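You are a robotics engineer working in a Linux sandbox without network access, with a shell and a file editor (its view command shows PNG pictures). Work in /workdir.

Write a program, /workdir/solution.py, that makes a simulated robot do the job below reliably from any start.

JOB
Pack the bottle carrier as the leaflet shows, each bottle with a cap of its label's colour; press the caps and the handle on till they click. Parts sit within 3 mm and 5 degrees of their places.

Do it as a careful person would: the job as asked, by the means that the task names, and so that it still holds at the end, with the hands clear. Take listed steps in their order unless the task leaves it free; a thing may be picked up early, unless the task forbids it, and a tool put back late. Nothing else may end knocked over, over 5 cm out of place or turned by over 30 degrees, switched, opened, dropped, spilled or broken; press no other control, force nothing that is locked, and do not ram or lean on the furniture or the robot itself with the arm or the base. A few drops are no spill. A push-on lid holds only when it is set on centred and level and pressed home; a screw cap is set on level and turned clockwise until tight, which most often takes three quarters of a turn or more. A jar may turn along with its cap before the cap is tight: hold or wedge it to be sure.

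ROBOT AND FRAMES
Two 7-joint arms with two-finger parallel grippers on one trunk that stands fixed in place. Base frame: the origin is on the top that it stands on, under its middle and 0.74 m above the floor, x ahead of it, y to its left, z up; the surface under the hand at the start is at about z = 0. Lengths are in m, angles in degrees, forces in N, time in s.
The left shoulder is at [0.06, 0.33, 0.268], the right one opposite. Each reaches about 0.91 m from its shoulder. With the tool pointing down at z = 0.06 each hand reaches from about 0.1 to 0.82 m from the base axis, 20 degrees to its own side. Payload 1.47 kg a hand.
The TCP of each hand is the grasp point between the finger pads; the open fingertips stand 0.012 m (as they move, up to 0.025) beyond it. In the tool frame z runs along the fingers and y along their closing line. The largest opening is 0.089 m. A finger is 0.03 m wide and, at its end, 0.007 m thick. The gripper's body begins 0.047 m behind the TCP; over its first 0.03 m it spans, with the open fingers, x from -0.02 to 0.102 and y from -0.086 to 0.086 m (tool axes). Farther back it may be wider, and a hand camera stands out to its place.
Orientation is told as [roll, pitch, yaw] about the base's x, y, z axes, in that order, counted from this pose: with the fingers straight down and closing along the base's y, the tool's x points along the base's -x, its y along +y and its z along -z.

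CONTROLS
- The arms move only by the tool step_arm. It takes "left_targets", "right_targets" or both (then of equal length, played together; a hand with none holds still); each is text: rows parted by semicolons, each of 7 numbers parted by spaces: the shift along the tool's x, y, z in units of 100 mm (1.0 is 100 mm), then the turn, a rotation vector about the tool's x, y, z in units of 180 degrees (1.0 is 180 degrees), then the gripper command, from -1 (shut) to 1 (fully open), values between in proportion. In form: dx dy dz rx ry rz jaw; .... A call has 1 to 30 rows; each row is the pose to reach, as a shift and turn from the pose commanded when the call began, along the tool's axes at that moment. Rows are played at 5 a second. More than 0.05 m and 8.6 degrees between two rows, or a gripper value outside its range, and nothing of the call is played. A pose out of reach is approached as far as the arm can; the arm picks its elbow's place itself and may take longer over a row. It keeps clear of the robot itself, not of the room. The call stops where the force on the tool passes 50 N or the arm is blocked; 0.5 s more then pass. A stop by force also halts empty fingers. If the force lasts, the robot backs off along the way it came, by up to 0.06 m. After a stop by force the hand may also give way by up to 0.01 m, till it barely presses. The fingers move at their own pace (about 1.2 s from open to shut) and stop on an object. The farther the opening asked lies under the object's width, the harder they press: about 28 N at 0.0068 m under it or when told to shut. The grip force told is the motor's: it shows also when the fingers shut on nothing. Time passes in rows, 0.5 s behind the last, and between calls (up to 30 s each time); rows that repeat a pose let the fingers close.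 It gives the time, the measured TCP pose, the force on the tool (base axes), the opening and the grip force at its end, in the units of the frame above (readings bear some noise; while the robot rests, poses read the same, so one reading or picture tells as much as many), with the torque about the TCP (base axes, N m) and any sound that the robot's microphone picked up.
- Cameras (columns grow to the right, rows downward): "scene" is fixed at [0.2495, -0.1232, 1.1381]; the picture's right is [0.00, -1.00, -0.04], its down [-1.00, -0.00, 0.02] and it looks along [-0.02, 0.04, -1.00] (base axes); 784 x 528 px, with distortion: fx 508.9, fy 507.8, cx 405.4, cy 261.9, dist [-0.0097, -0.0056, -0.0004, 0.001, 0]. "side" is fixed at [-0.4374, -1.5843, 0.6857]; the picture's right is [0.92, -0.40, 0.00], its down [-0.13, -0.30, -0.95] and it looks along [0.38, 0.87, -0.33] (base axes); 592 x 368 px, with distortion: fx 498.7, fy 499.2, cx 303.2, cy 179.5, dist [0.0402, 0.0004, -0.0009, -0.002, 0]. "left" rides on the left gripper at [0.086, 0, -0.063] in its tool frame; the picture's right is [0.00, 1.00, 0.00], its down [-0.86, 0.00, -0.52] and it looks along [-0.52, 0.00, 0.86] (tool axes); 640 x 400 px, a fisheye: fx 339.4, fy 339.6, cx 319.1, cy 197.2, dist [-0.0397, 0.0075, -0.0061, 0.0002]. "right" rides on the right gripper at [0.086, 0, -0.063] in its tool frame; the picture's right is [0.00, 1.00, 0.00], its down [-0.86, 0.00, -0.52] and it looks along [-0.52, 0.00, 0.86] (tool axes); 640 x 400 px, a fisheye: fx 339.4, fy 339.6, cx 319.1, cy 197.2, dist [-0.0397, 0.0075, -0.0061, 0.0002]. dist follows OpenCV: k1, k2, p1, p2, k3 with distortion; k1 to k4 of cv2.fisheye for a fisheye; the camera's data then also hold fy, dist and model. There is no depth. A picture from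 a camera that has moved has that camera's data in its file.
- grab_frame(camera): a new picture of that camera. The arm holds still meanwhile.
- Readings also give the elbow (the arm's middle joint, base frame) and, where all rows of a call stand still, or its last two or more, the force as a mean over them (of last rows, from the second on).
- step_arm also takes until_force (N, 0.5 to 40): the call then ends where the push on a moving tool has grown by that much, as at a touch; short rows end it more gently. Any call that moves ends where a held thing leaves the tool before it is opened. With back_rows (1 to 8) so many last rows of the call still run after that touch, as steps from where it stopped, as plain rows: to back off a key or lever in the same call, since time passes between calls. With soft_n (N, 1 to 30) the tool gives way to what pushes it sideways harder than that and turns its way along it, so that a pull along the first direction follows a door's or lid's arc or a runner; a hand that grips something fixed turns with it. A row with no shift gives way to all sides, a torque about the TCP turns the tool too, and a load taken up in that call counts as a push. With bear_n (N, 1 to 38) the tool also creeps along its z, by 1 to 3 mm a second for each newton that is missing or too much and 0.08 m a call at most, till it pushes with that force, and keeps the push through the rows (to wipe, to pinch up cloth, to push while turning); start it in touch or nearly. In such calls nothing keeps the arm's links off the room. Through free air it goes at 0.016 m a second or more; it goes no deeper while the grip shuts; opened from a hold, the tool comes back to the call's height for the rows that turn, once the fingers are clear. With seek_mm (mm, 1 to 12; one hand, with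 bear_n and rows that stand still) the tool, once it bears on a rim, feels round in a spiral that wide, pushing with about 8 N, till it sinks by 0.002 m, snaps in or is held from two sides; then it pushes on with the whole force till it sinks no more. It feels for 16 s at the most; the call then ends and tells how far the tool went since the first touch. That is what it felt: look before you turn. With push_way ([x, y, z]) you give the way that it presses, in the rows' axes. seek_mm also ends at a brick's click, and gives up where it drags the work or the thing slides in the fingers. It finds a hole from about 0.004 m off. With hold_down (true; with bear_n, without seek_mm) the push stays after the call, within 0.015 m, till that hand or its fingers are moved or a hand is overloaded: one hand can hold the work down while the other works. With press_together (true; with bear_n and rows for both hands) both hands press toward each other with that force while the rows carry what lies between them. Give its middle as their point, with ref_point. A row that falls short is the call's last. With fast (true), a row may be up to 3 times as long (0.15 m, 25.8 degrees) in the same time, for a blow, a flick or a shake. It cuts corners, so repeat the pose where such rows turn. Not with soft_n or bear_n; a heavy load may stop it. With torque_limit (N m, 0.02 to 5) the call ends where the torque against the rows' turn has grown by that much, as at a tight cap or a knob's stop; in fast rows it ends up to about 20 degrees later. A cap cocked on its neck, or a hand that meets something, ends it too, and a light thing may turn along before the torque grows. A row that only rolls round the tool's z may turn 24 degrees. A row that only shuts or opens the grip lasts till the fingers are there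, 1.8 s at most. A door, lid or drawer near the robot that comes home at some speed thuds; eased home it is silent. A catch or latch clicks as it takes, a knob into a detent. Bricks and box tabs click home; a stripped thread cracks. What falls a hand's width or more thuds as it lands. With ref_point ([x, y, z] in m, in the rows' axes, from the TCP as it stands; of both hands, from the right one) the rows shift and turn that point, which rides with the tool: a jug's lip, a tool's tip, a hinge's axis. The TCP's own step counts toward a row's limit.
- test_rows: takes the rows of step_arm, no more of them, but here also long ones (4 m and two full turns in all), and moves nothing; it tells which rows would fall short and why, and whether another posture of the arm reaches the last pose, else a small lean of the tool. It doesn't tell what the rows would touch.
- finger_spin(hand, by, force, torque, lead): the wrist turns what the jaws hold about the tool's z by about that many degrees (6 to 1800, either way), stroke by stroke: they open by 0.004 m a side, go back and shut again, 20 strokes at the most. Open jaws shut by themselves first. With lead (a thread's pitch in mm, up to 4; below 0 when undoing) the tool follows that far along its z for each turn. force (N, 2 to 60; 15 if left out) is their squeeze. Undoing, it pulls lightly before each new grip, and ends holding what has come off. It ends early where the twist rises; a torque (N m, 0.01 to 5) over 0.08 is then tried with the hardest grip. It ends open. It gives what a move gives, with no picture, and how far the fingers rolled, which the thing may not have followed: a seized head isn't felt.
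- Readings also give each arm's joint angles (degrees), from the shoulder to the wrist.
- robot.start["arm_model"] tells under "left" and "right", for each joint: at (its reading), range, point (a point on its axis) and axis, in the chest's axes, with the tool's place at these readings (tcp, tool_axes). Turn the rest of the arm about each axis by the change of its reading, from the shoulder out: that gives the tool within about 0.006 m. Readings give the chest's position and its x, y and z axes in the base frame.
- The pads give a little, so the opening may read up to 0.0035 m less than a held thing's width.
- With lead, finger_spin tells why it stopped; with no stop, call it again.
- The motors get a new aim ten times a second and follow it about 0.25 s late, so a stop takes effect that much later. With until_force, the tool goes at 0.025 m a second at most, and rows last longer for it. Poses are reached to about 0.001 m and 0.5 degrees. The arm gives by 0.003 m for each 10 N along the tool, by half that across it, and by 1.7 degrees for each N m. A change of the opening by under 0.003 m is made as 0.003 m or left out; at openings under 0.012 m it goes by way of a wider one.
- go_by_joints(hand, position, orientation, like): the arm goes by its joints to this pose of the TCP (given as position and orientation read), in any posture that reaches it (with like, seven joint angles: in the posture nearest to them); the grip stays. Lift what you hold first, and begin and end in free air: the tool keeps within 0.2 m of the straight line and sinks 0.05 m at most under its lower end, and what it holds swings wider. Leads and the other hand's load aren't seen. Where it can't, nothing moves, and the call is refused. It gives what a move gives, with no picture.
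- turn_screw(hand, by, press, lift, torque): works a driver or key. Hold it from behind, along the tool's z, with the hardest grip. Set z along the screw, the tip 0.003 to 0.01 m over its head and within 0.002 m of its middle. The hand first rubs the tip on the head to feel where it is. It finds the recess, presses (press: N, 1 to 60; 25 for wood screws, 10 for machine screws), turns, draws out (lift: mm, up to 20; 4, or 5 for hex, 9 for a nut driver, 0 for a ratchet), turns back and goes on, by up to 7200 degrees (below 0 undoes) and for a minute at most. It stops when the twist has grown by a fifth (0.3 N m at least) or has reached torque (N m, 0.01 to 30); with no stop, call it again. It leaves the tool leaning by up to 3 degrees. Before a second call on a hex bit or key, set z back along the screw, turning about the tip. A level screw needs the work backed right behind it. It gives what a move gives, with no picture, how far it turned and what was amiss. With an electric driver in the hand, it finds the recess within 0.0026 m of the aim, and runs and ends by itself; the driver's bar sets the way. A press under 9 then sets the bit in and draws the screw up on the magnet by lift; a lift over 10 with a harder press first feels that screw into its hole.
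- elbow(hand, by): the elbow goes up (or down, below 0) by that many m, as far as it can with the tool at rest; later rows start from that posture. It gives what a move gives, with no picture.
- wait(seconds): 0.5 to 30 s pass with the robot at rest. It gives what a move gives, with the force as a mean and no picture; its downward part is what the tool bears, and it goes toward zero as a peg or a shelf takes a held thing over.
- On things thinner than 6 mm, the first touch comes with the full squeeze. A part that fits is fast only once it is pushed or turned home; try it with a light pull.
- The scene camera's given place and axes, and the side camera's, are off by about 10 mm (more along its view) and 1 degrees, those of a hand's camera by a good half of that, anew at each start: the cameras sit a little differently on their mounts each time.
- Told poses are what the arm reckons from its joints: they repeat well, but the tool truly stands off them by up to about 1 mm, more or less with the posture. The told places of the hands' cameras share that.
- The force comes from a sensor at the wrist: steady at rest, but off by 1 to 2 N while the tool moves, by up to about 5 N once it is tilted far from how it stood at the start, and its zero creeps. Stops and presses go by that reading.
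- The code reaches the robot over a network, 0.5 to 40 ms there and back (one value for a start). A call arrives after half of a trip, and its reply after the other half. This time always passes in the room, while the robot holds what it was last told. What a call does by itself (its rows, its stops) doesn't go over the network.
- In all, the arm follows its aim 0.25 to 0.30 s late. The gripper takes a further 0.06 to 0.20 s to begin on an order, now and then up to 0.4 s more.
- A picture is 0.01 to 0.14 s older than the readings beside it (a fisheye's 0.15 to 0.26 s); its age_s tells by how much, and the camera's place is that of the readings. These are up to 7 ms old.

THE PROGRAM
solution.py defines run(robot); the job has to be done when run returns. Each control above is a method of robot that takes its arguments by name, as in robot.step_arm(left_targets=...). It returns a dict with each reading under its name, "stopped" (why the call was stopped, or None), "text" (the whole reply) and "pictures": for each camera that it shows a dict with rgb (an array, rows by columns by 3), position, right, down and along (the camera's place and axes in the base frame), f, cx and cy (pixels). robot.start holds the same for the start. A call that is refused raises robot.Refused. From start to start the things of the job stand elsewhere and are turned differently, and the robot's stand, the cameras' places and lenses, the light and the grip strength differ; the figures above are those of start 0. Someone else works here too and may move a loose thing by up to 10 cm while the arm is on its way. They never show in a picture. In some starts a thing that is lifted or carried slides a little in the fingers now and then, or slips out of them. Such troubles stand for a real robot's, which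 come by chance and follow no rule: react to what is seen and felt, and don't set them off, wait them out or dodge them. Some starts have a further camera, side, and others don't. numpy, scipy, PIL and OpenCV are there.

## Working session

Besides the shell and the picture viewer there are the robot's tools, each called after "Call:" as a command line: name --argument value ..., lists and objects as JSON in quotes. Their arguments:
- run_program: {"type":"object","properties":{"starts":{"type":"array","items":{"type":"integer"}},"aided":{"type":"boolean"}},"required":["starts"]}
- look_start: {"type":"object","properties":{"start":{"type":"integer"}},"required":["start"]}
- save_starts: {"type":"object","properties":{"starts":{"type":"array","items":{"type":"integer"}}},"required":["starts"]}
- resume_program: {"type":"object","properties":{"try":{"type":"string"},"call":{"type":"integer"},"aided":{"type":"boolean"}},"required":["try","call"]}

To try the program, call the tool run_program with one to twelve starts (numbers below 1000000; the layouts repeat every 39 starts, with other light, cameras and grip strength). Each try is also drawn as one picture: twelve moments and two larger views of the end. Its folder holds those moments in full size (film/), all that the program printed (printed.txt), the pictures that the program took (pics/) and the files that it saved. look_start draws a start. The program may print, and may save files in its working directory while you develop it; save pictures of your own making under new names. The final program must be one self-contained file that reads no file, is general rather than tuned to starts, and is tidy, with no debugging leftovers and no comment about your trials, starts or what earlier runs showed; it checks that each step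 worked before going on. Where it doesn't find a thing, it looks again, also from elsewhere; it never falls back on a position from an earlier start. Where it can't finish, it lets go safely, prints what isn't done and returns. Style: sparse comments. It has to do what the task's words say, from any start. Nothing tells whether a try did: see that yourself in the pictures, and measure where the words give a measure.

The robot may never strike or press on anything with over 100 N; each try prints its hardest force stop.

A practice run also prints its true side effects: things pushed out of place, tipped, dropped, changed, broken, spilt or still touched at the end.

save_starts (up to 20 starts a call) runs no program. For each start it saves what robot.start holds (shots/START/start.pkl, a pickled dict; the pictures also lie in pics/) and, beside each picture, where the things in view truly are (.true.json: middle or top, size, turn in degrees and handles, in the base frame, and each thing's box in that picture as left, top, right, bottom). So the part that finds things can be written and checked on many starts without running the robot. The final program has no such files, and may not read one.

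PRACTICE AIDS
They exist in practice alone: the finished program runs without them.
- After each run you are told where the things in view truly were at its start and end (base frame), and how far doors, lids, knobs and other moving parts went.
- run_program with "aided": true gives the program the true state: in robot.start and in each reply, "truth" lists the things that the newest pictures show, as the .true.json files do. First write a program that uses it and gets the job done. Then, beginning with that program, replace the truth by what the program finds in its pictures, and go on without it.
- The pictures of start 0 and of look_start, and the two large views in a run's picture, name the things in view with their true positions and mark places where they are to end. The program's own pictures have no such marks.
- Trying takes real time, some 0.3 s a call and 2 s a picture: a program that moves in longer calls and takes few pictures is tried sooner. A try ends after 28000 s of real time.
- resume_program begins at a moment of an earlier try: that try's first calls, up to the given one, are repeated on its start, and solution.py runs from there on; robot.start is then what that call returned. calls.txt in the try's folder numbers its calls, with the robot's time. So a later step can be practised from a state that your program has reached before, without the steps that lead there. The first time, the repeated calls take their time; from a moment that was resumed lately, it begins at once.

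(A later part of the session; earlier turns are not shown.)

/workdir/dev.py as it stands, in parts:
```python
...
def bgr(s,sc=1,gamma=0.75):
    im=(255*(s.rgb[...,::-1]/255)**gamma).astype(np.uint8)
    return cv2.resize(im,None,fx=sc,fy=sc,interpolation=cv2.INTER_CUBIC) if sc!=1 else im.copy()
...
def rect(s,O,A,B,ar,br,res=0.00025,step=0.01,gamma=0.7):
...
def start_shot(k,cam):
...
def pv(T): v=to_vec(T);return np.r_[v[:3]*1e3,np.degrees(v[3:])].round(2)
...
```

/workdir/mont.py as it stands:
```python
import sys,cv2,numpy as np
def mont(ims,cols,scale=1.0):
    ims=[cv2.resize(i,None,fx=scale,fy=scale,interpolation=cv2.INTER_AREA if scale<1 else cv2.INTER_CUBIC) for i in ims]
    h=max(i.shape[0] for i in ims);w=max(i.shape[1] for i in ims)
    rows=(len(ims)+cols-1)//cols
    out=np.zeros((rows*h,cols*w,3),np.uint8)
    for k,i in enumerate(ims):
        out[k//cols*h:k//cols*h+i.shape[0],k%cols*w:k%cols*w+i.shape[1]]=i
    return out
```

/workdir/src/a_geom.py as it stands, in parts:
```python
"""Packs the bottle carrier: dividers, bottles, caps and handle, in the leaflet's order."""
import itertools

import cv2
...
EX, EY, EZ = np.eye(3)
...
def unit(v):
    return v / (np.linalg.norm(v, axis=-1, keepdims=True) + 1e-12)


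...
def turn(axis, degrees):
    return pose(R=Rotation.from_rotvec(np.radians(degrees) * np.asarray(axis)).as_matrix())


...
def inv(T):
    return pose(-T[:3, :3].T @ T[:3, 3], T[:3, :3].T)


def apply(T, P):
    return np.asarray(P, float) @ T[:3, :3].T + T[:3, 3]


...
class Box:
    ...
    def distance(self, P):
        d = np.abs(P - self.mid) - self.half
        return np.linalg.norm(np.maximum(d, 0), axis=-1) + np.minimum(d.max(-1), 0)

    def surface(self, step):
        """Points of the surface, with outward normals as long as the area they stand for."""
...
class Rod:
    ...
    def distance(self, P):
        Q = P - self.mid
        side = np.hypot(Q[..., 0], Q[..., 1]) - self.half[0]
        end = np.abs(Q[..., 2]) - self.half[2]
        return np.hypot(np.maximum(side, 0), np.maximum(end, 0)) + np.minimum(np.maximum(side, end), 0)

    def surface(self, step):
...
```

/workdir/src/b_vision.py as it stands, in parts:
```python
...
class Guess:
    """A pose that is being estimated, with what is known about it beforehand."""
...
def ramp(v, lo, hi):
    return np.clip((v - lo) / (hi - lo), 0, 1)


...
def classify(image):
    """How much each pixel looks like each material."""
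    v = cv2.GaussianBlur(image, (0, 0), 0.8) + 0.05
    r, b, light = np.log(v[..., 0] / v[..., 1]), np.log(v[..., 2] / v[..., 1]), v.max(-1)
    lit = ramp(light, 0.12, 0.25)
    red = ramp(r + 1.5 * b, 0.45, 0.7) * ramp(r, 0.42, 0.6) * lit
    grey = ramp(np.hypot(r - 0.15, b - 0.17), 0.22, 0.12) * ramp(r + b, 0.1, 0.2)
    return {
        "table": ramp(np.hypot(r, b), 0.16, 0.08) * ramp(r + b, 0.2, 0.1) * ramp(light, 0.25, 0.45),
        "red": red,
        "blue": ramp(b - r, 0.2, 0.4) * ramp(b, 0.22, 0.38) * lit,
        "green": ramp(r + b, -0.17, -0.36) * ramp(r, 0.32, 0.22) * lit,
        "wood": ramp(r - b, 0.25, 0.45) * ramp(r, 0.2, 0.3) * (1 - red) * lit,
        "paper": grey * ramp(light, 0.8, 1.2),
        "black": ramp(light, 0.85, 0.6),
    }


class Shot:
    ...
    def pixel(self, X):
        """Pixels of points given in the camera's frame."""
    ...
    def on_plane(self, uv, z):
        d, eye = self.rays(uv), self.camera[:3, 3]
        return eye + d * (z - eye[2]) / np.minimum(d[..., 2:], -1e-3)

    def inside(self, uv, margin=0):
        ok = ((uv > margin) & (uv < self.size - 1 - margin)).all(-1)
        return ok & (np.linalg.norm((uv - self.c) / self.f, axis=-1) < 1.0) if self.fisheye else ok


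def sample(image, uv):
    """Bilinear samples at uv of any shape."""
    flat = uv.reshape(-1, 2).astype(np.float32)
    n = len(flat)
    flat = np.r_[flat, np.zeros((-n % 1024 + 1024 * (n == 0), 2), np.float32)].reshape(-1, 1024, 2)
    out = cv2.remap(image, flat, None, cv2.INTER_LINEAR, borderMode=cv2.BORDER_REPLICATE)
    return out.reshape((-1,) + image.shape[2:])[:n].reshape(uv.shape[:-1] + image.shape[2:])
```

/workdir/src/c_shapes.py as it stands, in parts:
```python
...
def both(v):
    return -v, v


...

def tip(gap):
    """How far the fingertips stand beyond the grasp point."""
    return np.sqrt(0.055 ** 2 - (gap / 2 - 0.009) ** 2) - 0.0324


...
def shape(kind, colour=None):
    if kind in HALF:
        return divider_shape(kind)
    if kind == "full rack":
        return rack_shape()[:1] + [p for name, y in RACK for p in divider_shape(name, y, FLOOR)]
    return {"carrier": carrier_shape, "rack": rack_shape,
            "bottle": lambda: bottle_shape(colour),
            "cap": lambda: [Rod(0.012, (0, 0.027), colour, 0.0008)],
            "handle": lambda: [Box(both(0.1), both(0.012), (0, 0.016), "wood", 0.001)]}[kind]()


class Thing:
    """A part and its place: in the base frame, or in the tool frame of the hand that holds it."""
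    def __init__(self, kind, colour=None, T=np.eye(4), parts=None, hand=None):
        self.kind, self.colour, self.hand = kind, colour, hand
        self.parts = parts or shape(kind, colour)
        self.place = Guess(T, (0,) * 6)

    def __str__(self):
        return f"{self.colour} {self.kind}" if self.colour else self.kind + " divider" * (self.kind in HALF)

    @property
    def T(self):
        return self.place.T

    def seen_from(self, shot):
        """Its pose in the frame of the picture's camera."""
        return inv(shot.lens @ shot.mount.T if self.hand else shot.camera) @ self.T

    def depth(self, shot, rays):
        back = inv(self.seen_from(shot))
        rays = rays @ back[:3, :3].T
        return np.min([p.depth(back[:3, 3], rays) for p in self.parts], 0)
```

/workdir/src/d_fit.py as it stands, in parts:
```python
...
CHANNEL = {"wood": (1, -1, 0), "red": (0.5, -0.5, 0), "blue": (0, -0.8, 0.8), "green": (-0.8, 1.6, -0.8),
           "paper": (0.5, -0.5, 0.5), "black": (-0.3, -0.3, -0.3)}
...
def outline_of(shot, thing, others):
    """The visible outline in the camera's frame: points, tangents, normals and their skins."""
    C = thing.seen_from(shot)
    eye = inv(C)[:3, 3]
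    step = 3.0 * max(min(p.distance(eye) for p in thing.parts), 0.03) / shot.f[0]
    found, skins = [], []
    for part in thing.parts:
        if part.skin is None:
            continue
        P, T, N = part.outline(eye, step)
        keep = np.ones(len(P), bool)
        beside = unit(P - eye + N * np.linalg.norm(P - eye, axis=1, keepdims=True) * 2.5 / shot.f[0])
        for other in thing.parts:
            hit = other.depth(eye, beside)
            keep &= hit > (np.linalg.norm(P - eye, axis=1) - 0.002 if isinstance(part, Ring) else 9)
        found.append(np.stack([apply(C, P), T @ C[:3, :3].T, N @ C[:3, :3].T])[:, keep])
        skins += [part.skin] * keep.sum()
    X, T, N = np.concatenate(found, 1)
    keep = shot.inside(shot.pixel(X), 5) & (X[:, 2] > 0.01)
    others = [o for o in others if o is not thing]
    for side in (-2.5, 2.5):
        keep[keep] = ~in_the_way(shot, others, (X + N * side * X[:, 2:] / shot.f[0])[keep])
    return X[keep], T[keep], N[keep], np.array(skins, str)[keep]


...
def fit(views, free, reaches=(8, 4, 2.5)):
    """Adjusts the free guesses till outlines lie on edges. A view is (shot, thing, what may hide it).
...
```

View /workdir/v/a.png

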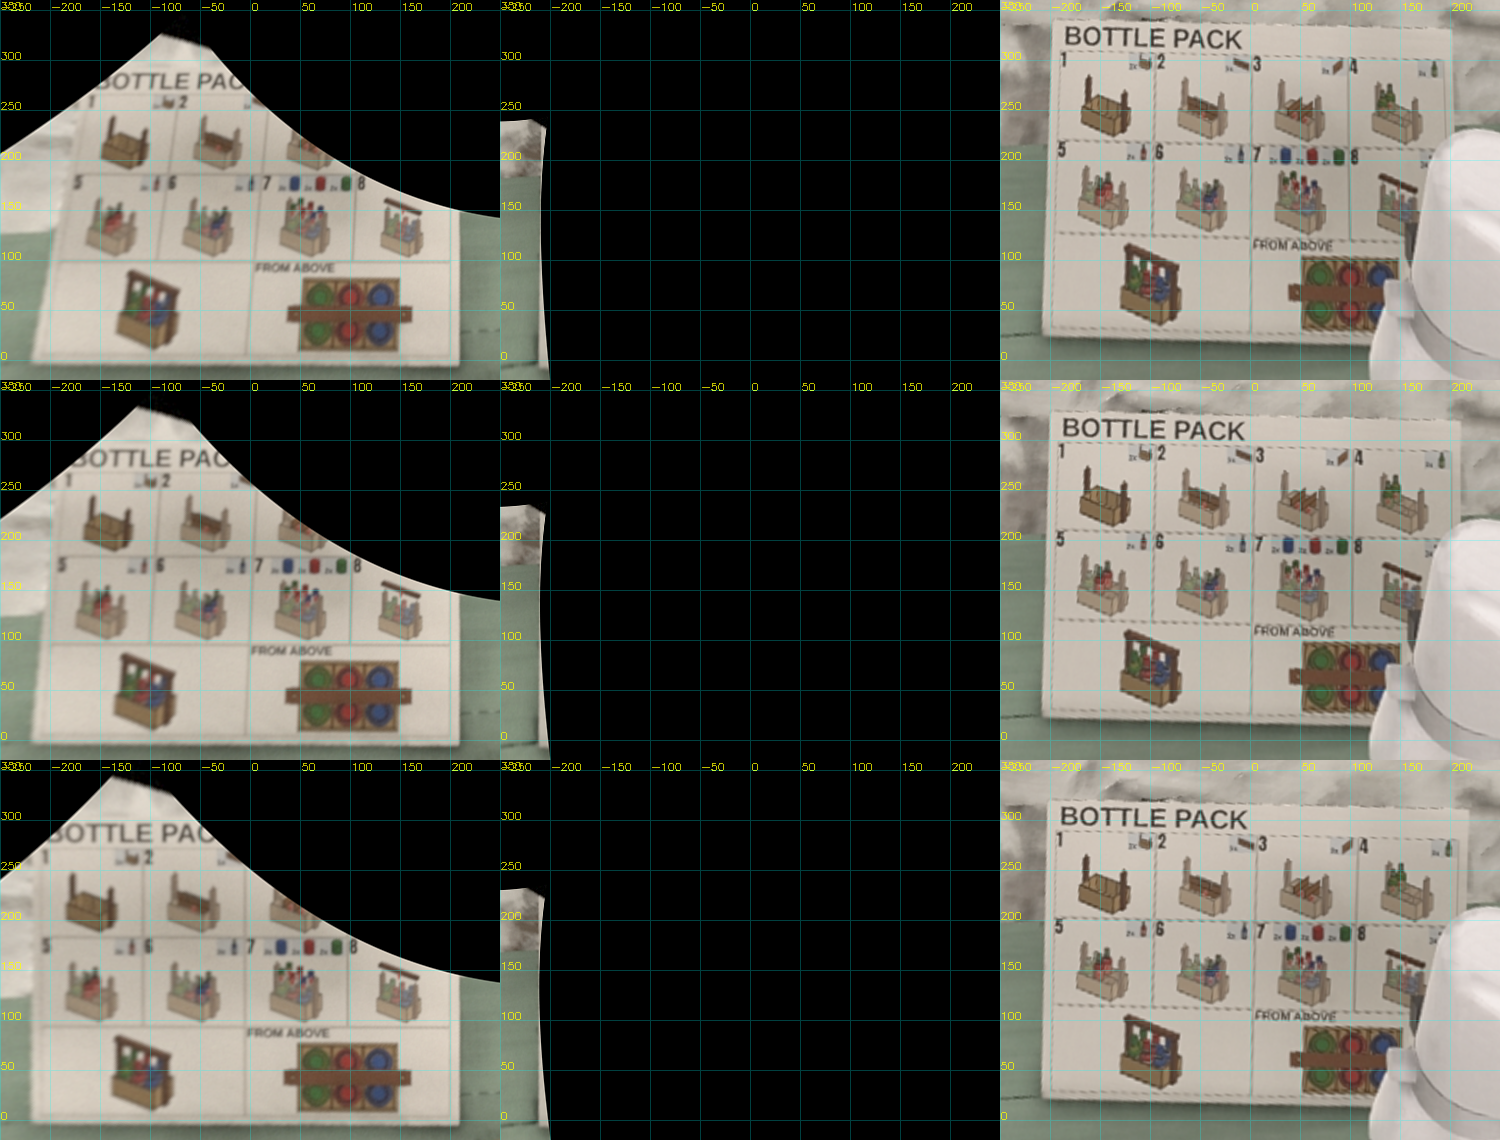

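```bash
cd /workdir; python - <<'EOF'
s=open('src/c_shapes.py').read()
s=s.replace('''def tip(gap):''','''def leaflet_shape():
    """The sheet in its own plane: x to the reader's right, y up the page."""
    parts = [Box(both(0.21), (0, 0.3), (-0.003, 0), "paper")]
    for x, y, wide, high in [(0.107, 0.048, 0.047, 0.034), (-0.102, 0.045, 0.02, 0.025)] + [
            (x, y, 0.016, 0.011) for x in (-0.152, -0.051, 0.05, 0.15) for y in (0.127, 0.215)]:
        parts.append(Box((x - wide, x + wide), (y - high, y + high), (-0.001, 0.0002), "ink"))
    return parts


def tip(gap):''')
s=s.replace('''"rack": rack_shape,''','''"rack": rack_shape, "leaflet": leaflet_shape,''')
s=s.replace('''        self.place = Guess(T, (0,) * 6)
''','''        self.place = Guess(T, (0,) * 6)

    @functools.cached_property
    def samples(self):
        """Points and normals of the outer surface, by skin."""
        found = {}
        for part in self.parts:
            P, N = part.surface(max(0.009, np.sort(part.half)[1] / 3.5))
            bare = np.all([p.distance(P + 1e-4 * unit(N)) > 0 for p in self.parts], 0)
            if part.skin:
                found.setdefault(part.skin, []).append(np.stack([P, N])[:, bare])
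        return {skin: np.concatenate(v, 1).astype(np.float32) for skin, v in found.items()}
''')
open('src/c_shapes.py','w').write(s)
s=open('src/a_geom.py').read()
s=s.replace("import itertools\n","import functools\nimport itertools\n")
open('src/a_geom.py','w').write(s)
s=open('src/b_vision.py').read()
s=s.replace('''        "black": ramp''','''        "ink": ramp(r - b, 0.1, 0.2) * ramp(r, 0.18, 0.26) + ramp(np.hypot(r, b), 0.3, 0.45) * (r < 0.18),
        "black": ramp''')
open('src/b_vision.py','w').write(s)
s=open('src/d_fit.py').read()
s=s.replace("        if part.skin is None:\n","        if part.skin not in CHANNEL:\n")
s=s.replace("    X, out","    X, out")
open('src/d_fit.py','w').write(s)
EOF
cat > src/e_find.py <<'EOF'


# ---------------------------------------------------------------- finding things

LEAN = turn(EX, 60)
SEARCH = {  # kind: grid in m, turn that brings it back to itself, step of turn, height of its colour
    "leaflet": (0.025, 360, 10, 0.0), "carrier": (0.014, 180, 12, 0.04), "full rack": (0.01, 360, 12, 0.04),
    "handle": (0.008, 180, 6, 0.012), "long": (0.008, 180, 6, 0.04), "short": (0.008, 180, 9, 0.04),
    "bottle": (0.005, 0, 0, 0.068), "cap": (0.005, 0, 0, 0.017)}


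def agreement(shot, thing, poses):
    """For each pose, how well the picture has the thing's colours there: from -1 to 1."""
    lens = inv(shot.lens @ shot.mount.T if thing.hand else shot.camera)
    C, scores = (lens @ poses).astype(np.float32), []
    for skin, (P, N) in thing.samples.items():
        evidence = shot.looks[skin] - shot.looks["table"] * (0.4 if skin == "green" else 1)
        if skin == "ink":
            evidence = evidence - shot.looks["paper"]
        parts = []
        for chunk in np.array_split(C, 1 + len(C) * len(P) // 300000):
            back = chunk[:, :3, :3].transpose(0, 2, 1)
            X = P @ back + chunk[:, None, :3, 3]
            weight = np.maximum(-((N @ back) * unit(X)).sum(-1), 0)
            uv = shot.pixel(X)
            value = sample(evidence, uv) * (shot.inside(uv) & (X[..., 2] > 0))
            parts.append((weight * value).sum(1) / (weight.sum(1) + 1e-12))
        scores.append(np.concatenate(parts))
    return np.mean(scores, 0)


def on_table(spots, rest):
    """Poses for rows of x, y and yaw."""
    T = np.tile(np.eye(4), (len(spots), 1, 1))
    c, s = np.cos(np.radians(spots[:, 2])), np.sin(np.radians(spots[:, 2]))
    T[:, 0, 0], T[:, 0, 1], T[:, 1, 0], T[:, 1, 1], T[:, :2, 3] = c, -s, s, c, spots[:, :2]
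    return T @ rest


def best_spots(shot, thing, seeds, rest, grid, period, step, count):
    """The poses near the seeds that suit the picture best, each with its agreement."""
    cells = np.unique(np.round(seeds[:, :2] / grid), axis=0) * grid
    if not len(cells):
        return []
    yaws = np.arange(0, period, step) if period else np.zeros(1)
    spots = np.c_[np.repeat(cells, len(yaws), 0), np.tile(yaws, len(cells))]
    score, picked = agreement(shot, thing, on_table(spots, rest)), []
    while len(picked) < count and score.max() > 0.15:
        picked.append(spots[score.argmax()])
        turned = np.abs((spots[:, 2] - picked[-1][2] + period / 2) % max(period, 1) - period / 2)
        score[(np.linalg.norm(spots[:, :2] - picked[-1][:2], axis=1) < 4 * grid) & (turned <= 3 * step)] = -1
    if not picked:
        return []
    spots, around = np.array(picked), np.array(list(itertools.product((0, -1, 1), repeat=3)))
    for size in (0.6, 0.4, 0.3, 0.15):
        trial = spots[:, None] + around * (grid, grid, step) * size
        score = agreement(shot, thing, on_table(trial.reshape(-1, 3), rest)).reshape(len(spots), -1)
        spots = trial[np.arange(len(spots)), score.argmax(1)]
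    return sorted(zip(score.max(1), on_table(spots, rest)), key=lambda found: -found[0])


def pixels_like(shot, skin, stride=2):
    v, u = np.nonzero(shot.looks[skin][::stride, ::stride] > 0.6)
    uv = stride * np.c_[u, v].astype(float)
    return uv[shot.inside(uv)]


def settle(shot, thing, others, spread=(0.01, 5), reaches=(5, 3, 2)):
    """Fits a thing that rests on the table; gives the share of its outline on edges, and its length."""
    R = thing.T[:3, :3]
    thing.place.prior = thing.T.copy()
    free = (1 / spread[0] ** 2, 1 / spread[0] ** 2, 1e14, 1e14, 1e14, 1 / np.radians(spread[1]) ** 2)
    level = np.kron(np.eye(2), R)
    thing.place.info = level.T @ np.diag(free) @ level
    return fit([(shot, thing, others)], [thing.place], reaches)[0]


def overlaps(thing, others):
    P = apply(thing.T, np.concatenate([p.surface(0.012)[0] for p in thing.parts]))
    return any(min(p.distance(apply(inv(o.T), P)).min() for p in o.parts) < -0.004 for o in others if not o.hand)


def find(shot, kind, colour, others, where, most, rest=np.eye(4)):
    """Things of a kind in a picture. where tells which spots of the table count; others are known things."""
    grid, period, step, height = SEARCH[kind]
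    model = Thing(kind, colour)
    uv = pixels_like(shot, "table" if kind == "leaflet" else colour or "wood")
    seeds = shot.on_plane(uv, height)
    seeds = seeds[where(seeds)]
    seeds = seeds[np.unique(np.round(seeds[:, :2] / grid * 2), axis=0, return_index=True)[1]]
    rays = unit(apply(inv(shot.camera), seeds))
    for other in others:
        free = np.isinf(other.depth(shot, rays))
        seeds, rays = seeds[free], rays[free]
    found = []
    for score, T in best_spots(shot, model, seeds, rest, grid, period, step, 4 + 3 * most):
        if score < 0.3 or len(found) == most:
            break
        thing = Thing(kind, colour, T)
        if overlaps(thing, others + found):
            continue
        thing.share, length = settle(shot, thing, others + found)
        thing.score = agreement(shot, model, thing.T[None])[0]
        thing.length = length
        if thing.score > 0.35 and thing.share > 0.3:
            found.append(thing)
    return found
EOF
cat > t11.py <<'EOF'
from dev import *
o=[];res={}
for k in range(39):
    s=start_shot(k,'scene');t=time.time()
    f=find(s,'leaflet',None,[],lambda P:np.hypot(P[:,0],P[:,1])<1.2,1,LEAN)
    if f:
        L=f[0];print(k,pv(L.T@inv(LEAN))[[0,1,5]],round(L.score,2),round(L.share,2),L.length,round(time.time()-t,1));res[k]=L.T
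        o.append(rect(s,L.T[:3,3],L.T[:3,0],L.T[:3,1],(-0.22,0.22),(-0.01,0.31),0.0016,0))
    else: print(k,'none');o.append(cv2.resize(bgr(s),(275,200)))
pickle.dump(res,open('leaf.pkl','wb'))
cv2.imwrite('v/a.png',mont(o,7))
EOF
python t11.py
```

```text
0 [455.1  -65.22 -89.62] 0.71 0.63 258 2.3
1 [519.17 -70.66 -85.48] 0.68 0.52 246 2.5
2 [ 537.3  -298.07  -85.29] 0.76 0.71 148 2.7
3 [526.95 194.13 -86.8 ] 0.45 0.54 250 2.1
4 [518.6   -2.57 -83.88] 0.72 0.51 242 2.4
5 [524.03 104.96 -88.47] 0.77 0.4 263 2.3
6 [521.13  44.58 -89.16] 0.66 0.57 155 2.6
7 none
8 [518.44 -20.4  -92.35] 0.67 0.63 166 2.2
9 [486.45  50.05 -92.14] 0.39 0.72 177 2.4
10 [561.74 234.36  -3.48] 0.7 0.58 238 2.7
11 [512.69 257.26 -91.95] 0.45 0.74 189 2.2
12 [520.16 262.26 -83.3 ] 0.79 0.53 221 2.0
13 [556.95 -17.65 -95.92] 0.58 0.45 294 2.0
14 [ 499.84 -119.88  -89.84] 0.77 0.58 251 1.9
15 none
16 none
17 [459.07 -84.74 -42.29] 0.78 0.78 320 2.7
18 [501.9  -87.02 -89.59] 0.8 0.69 256 2.5
19 [507.56 -79.14 -85.17] 0.61 0.54 243 1.7
20 [ 488.04 -334.83  -87.16] 0.79 0.81 256 2.1
21 none
22 [ 491.96 -287.71  -90.56] 0.8 0.82 234 2.0
23 [506.56 102.63 -87.09] 0.55 0.55 212 2.2
24 [483.59  27.62 -90.39] 0.77 0.5 242 2.4
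25 [494.12  67.73 -90.08] 0.58 0.33 262 2.1
26 [ 495.71 -338.05  -92.28] 0.63 1.0 157 2.8
27 [507.15 -82.77 -90.08] 0.76 0.34 278 1.8
28 [552.92 207.12 -85.73] 0.79 0.4 197 2.7
29 [ 520.44 -112.83  -86.6 ] 0.55 0.71 240 1.9
30 [535.95 138.49 -87.28] 0.62 0.57 238 2.4
31 none
32 none
33 [303.43 511.17  53.44] 0.37 0.68 166 3.2
34 [477.48 -13.41 -89.71] 0.51 0.51 175 2.0
35 [513.88 178.98 -91.84] 0.57 0.53 249 2.2
36 [ 494.34 -173.1   -87.5 ] 0.78 0.45 274 2.2
37 none
38 none
```

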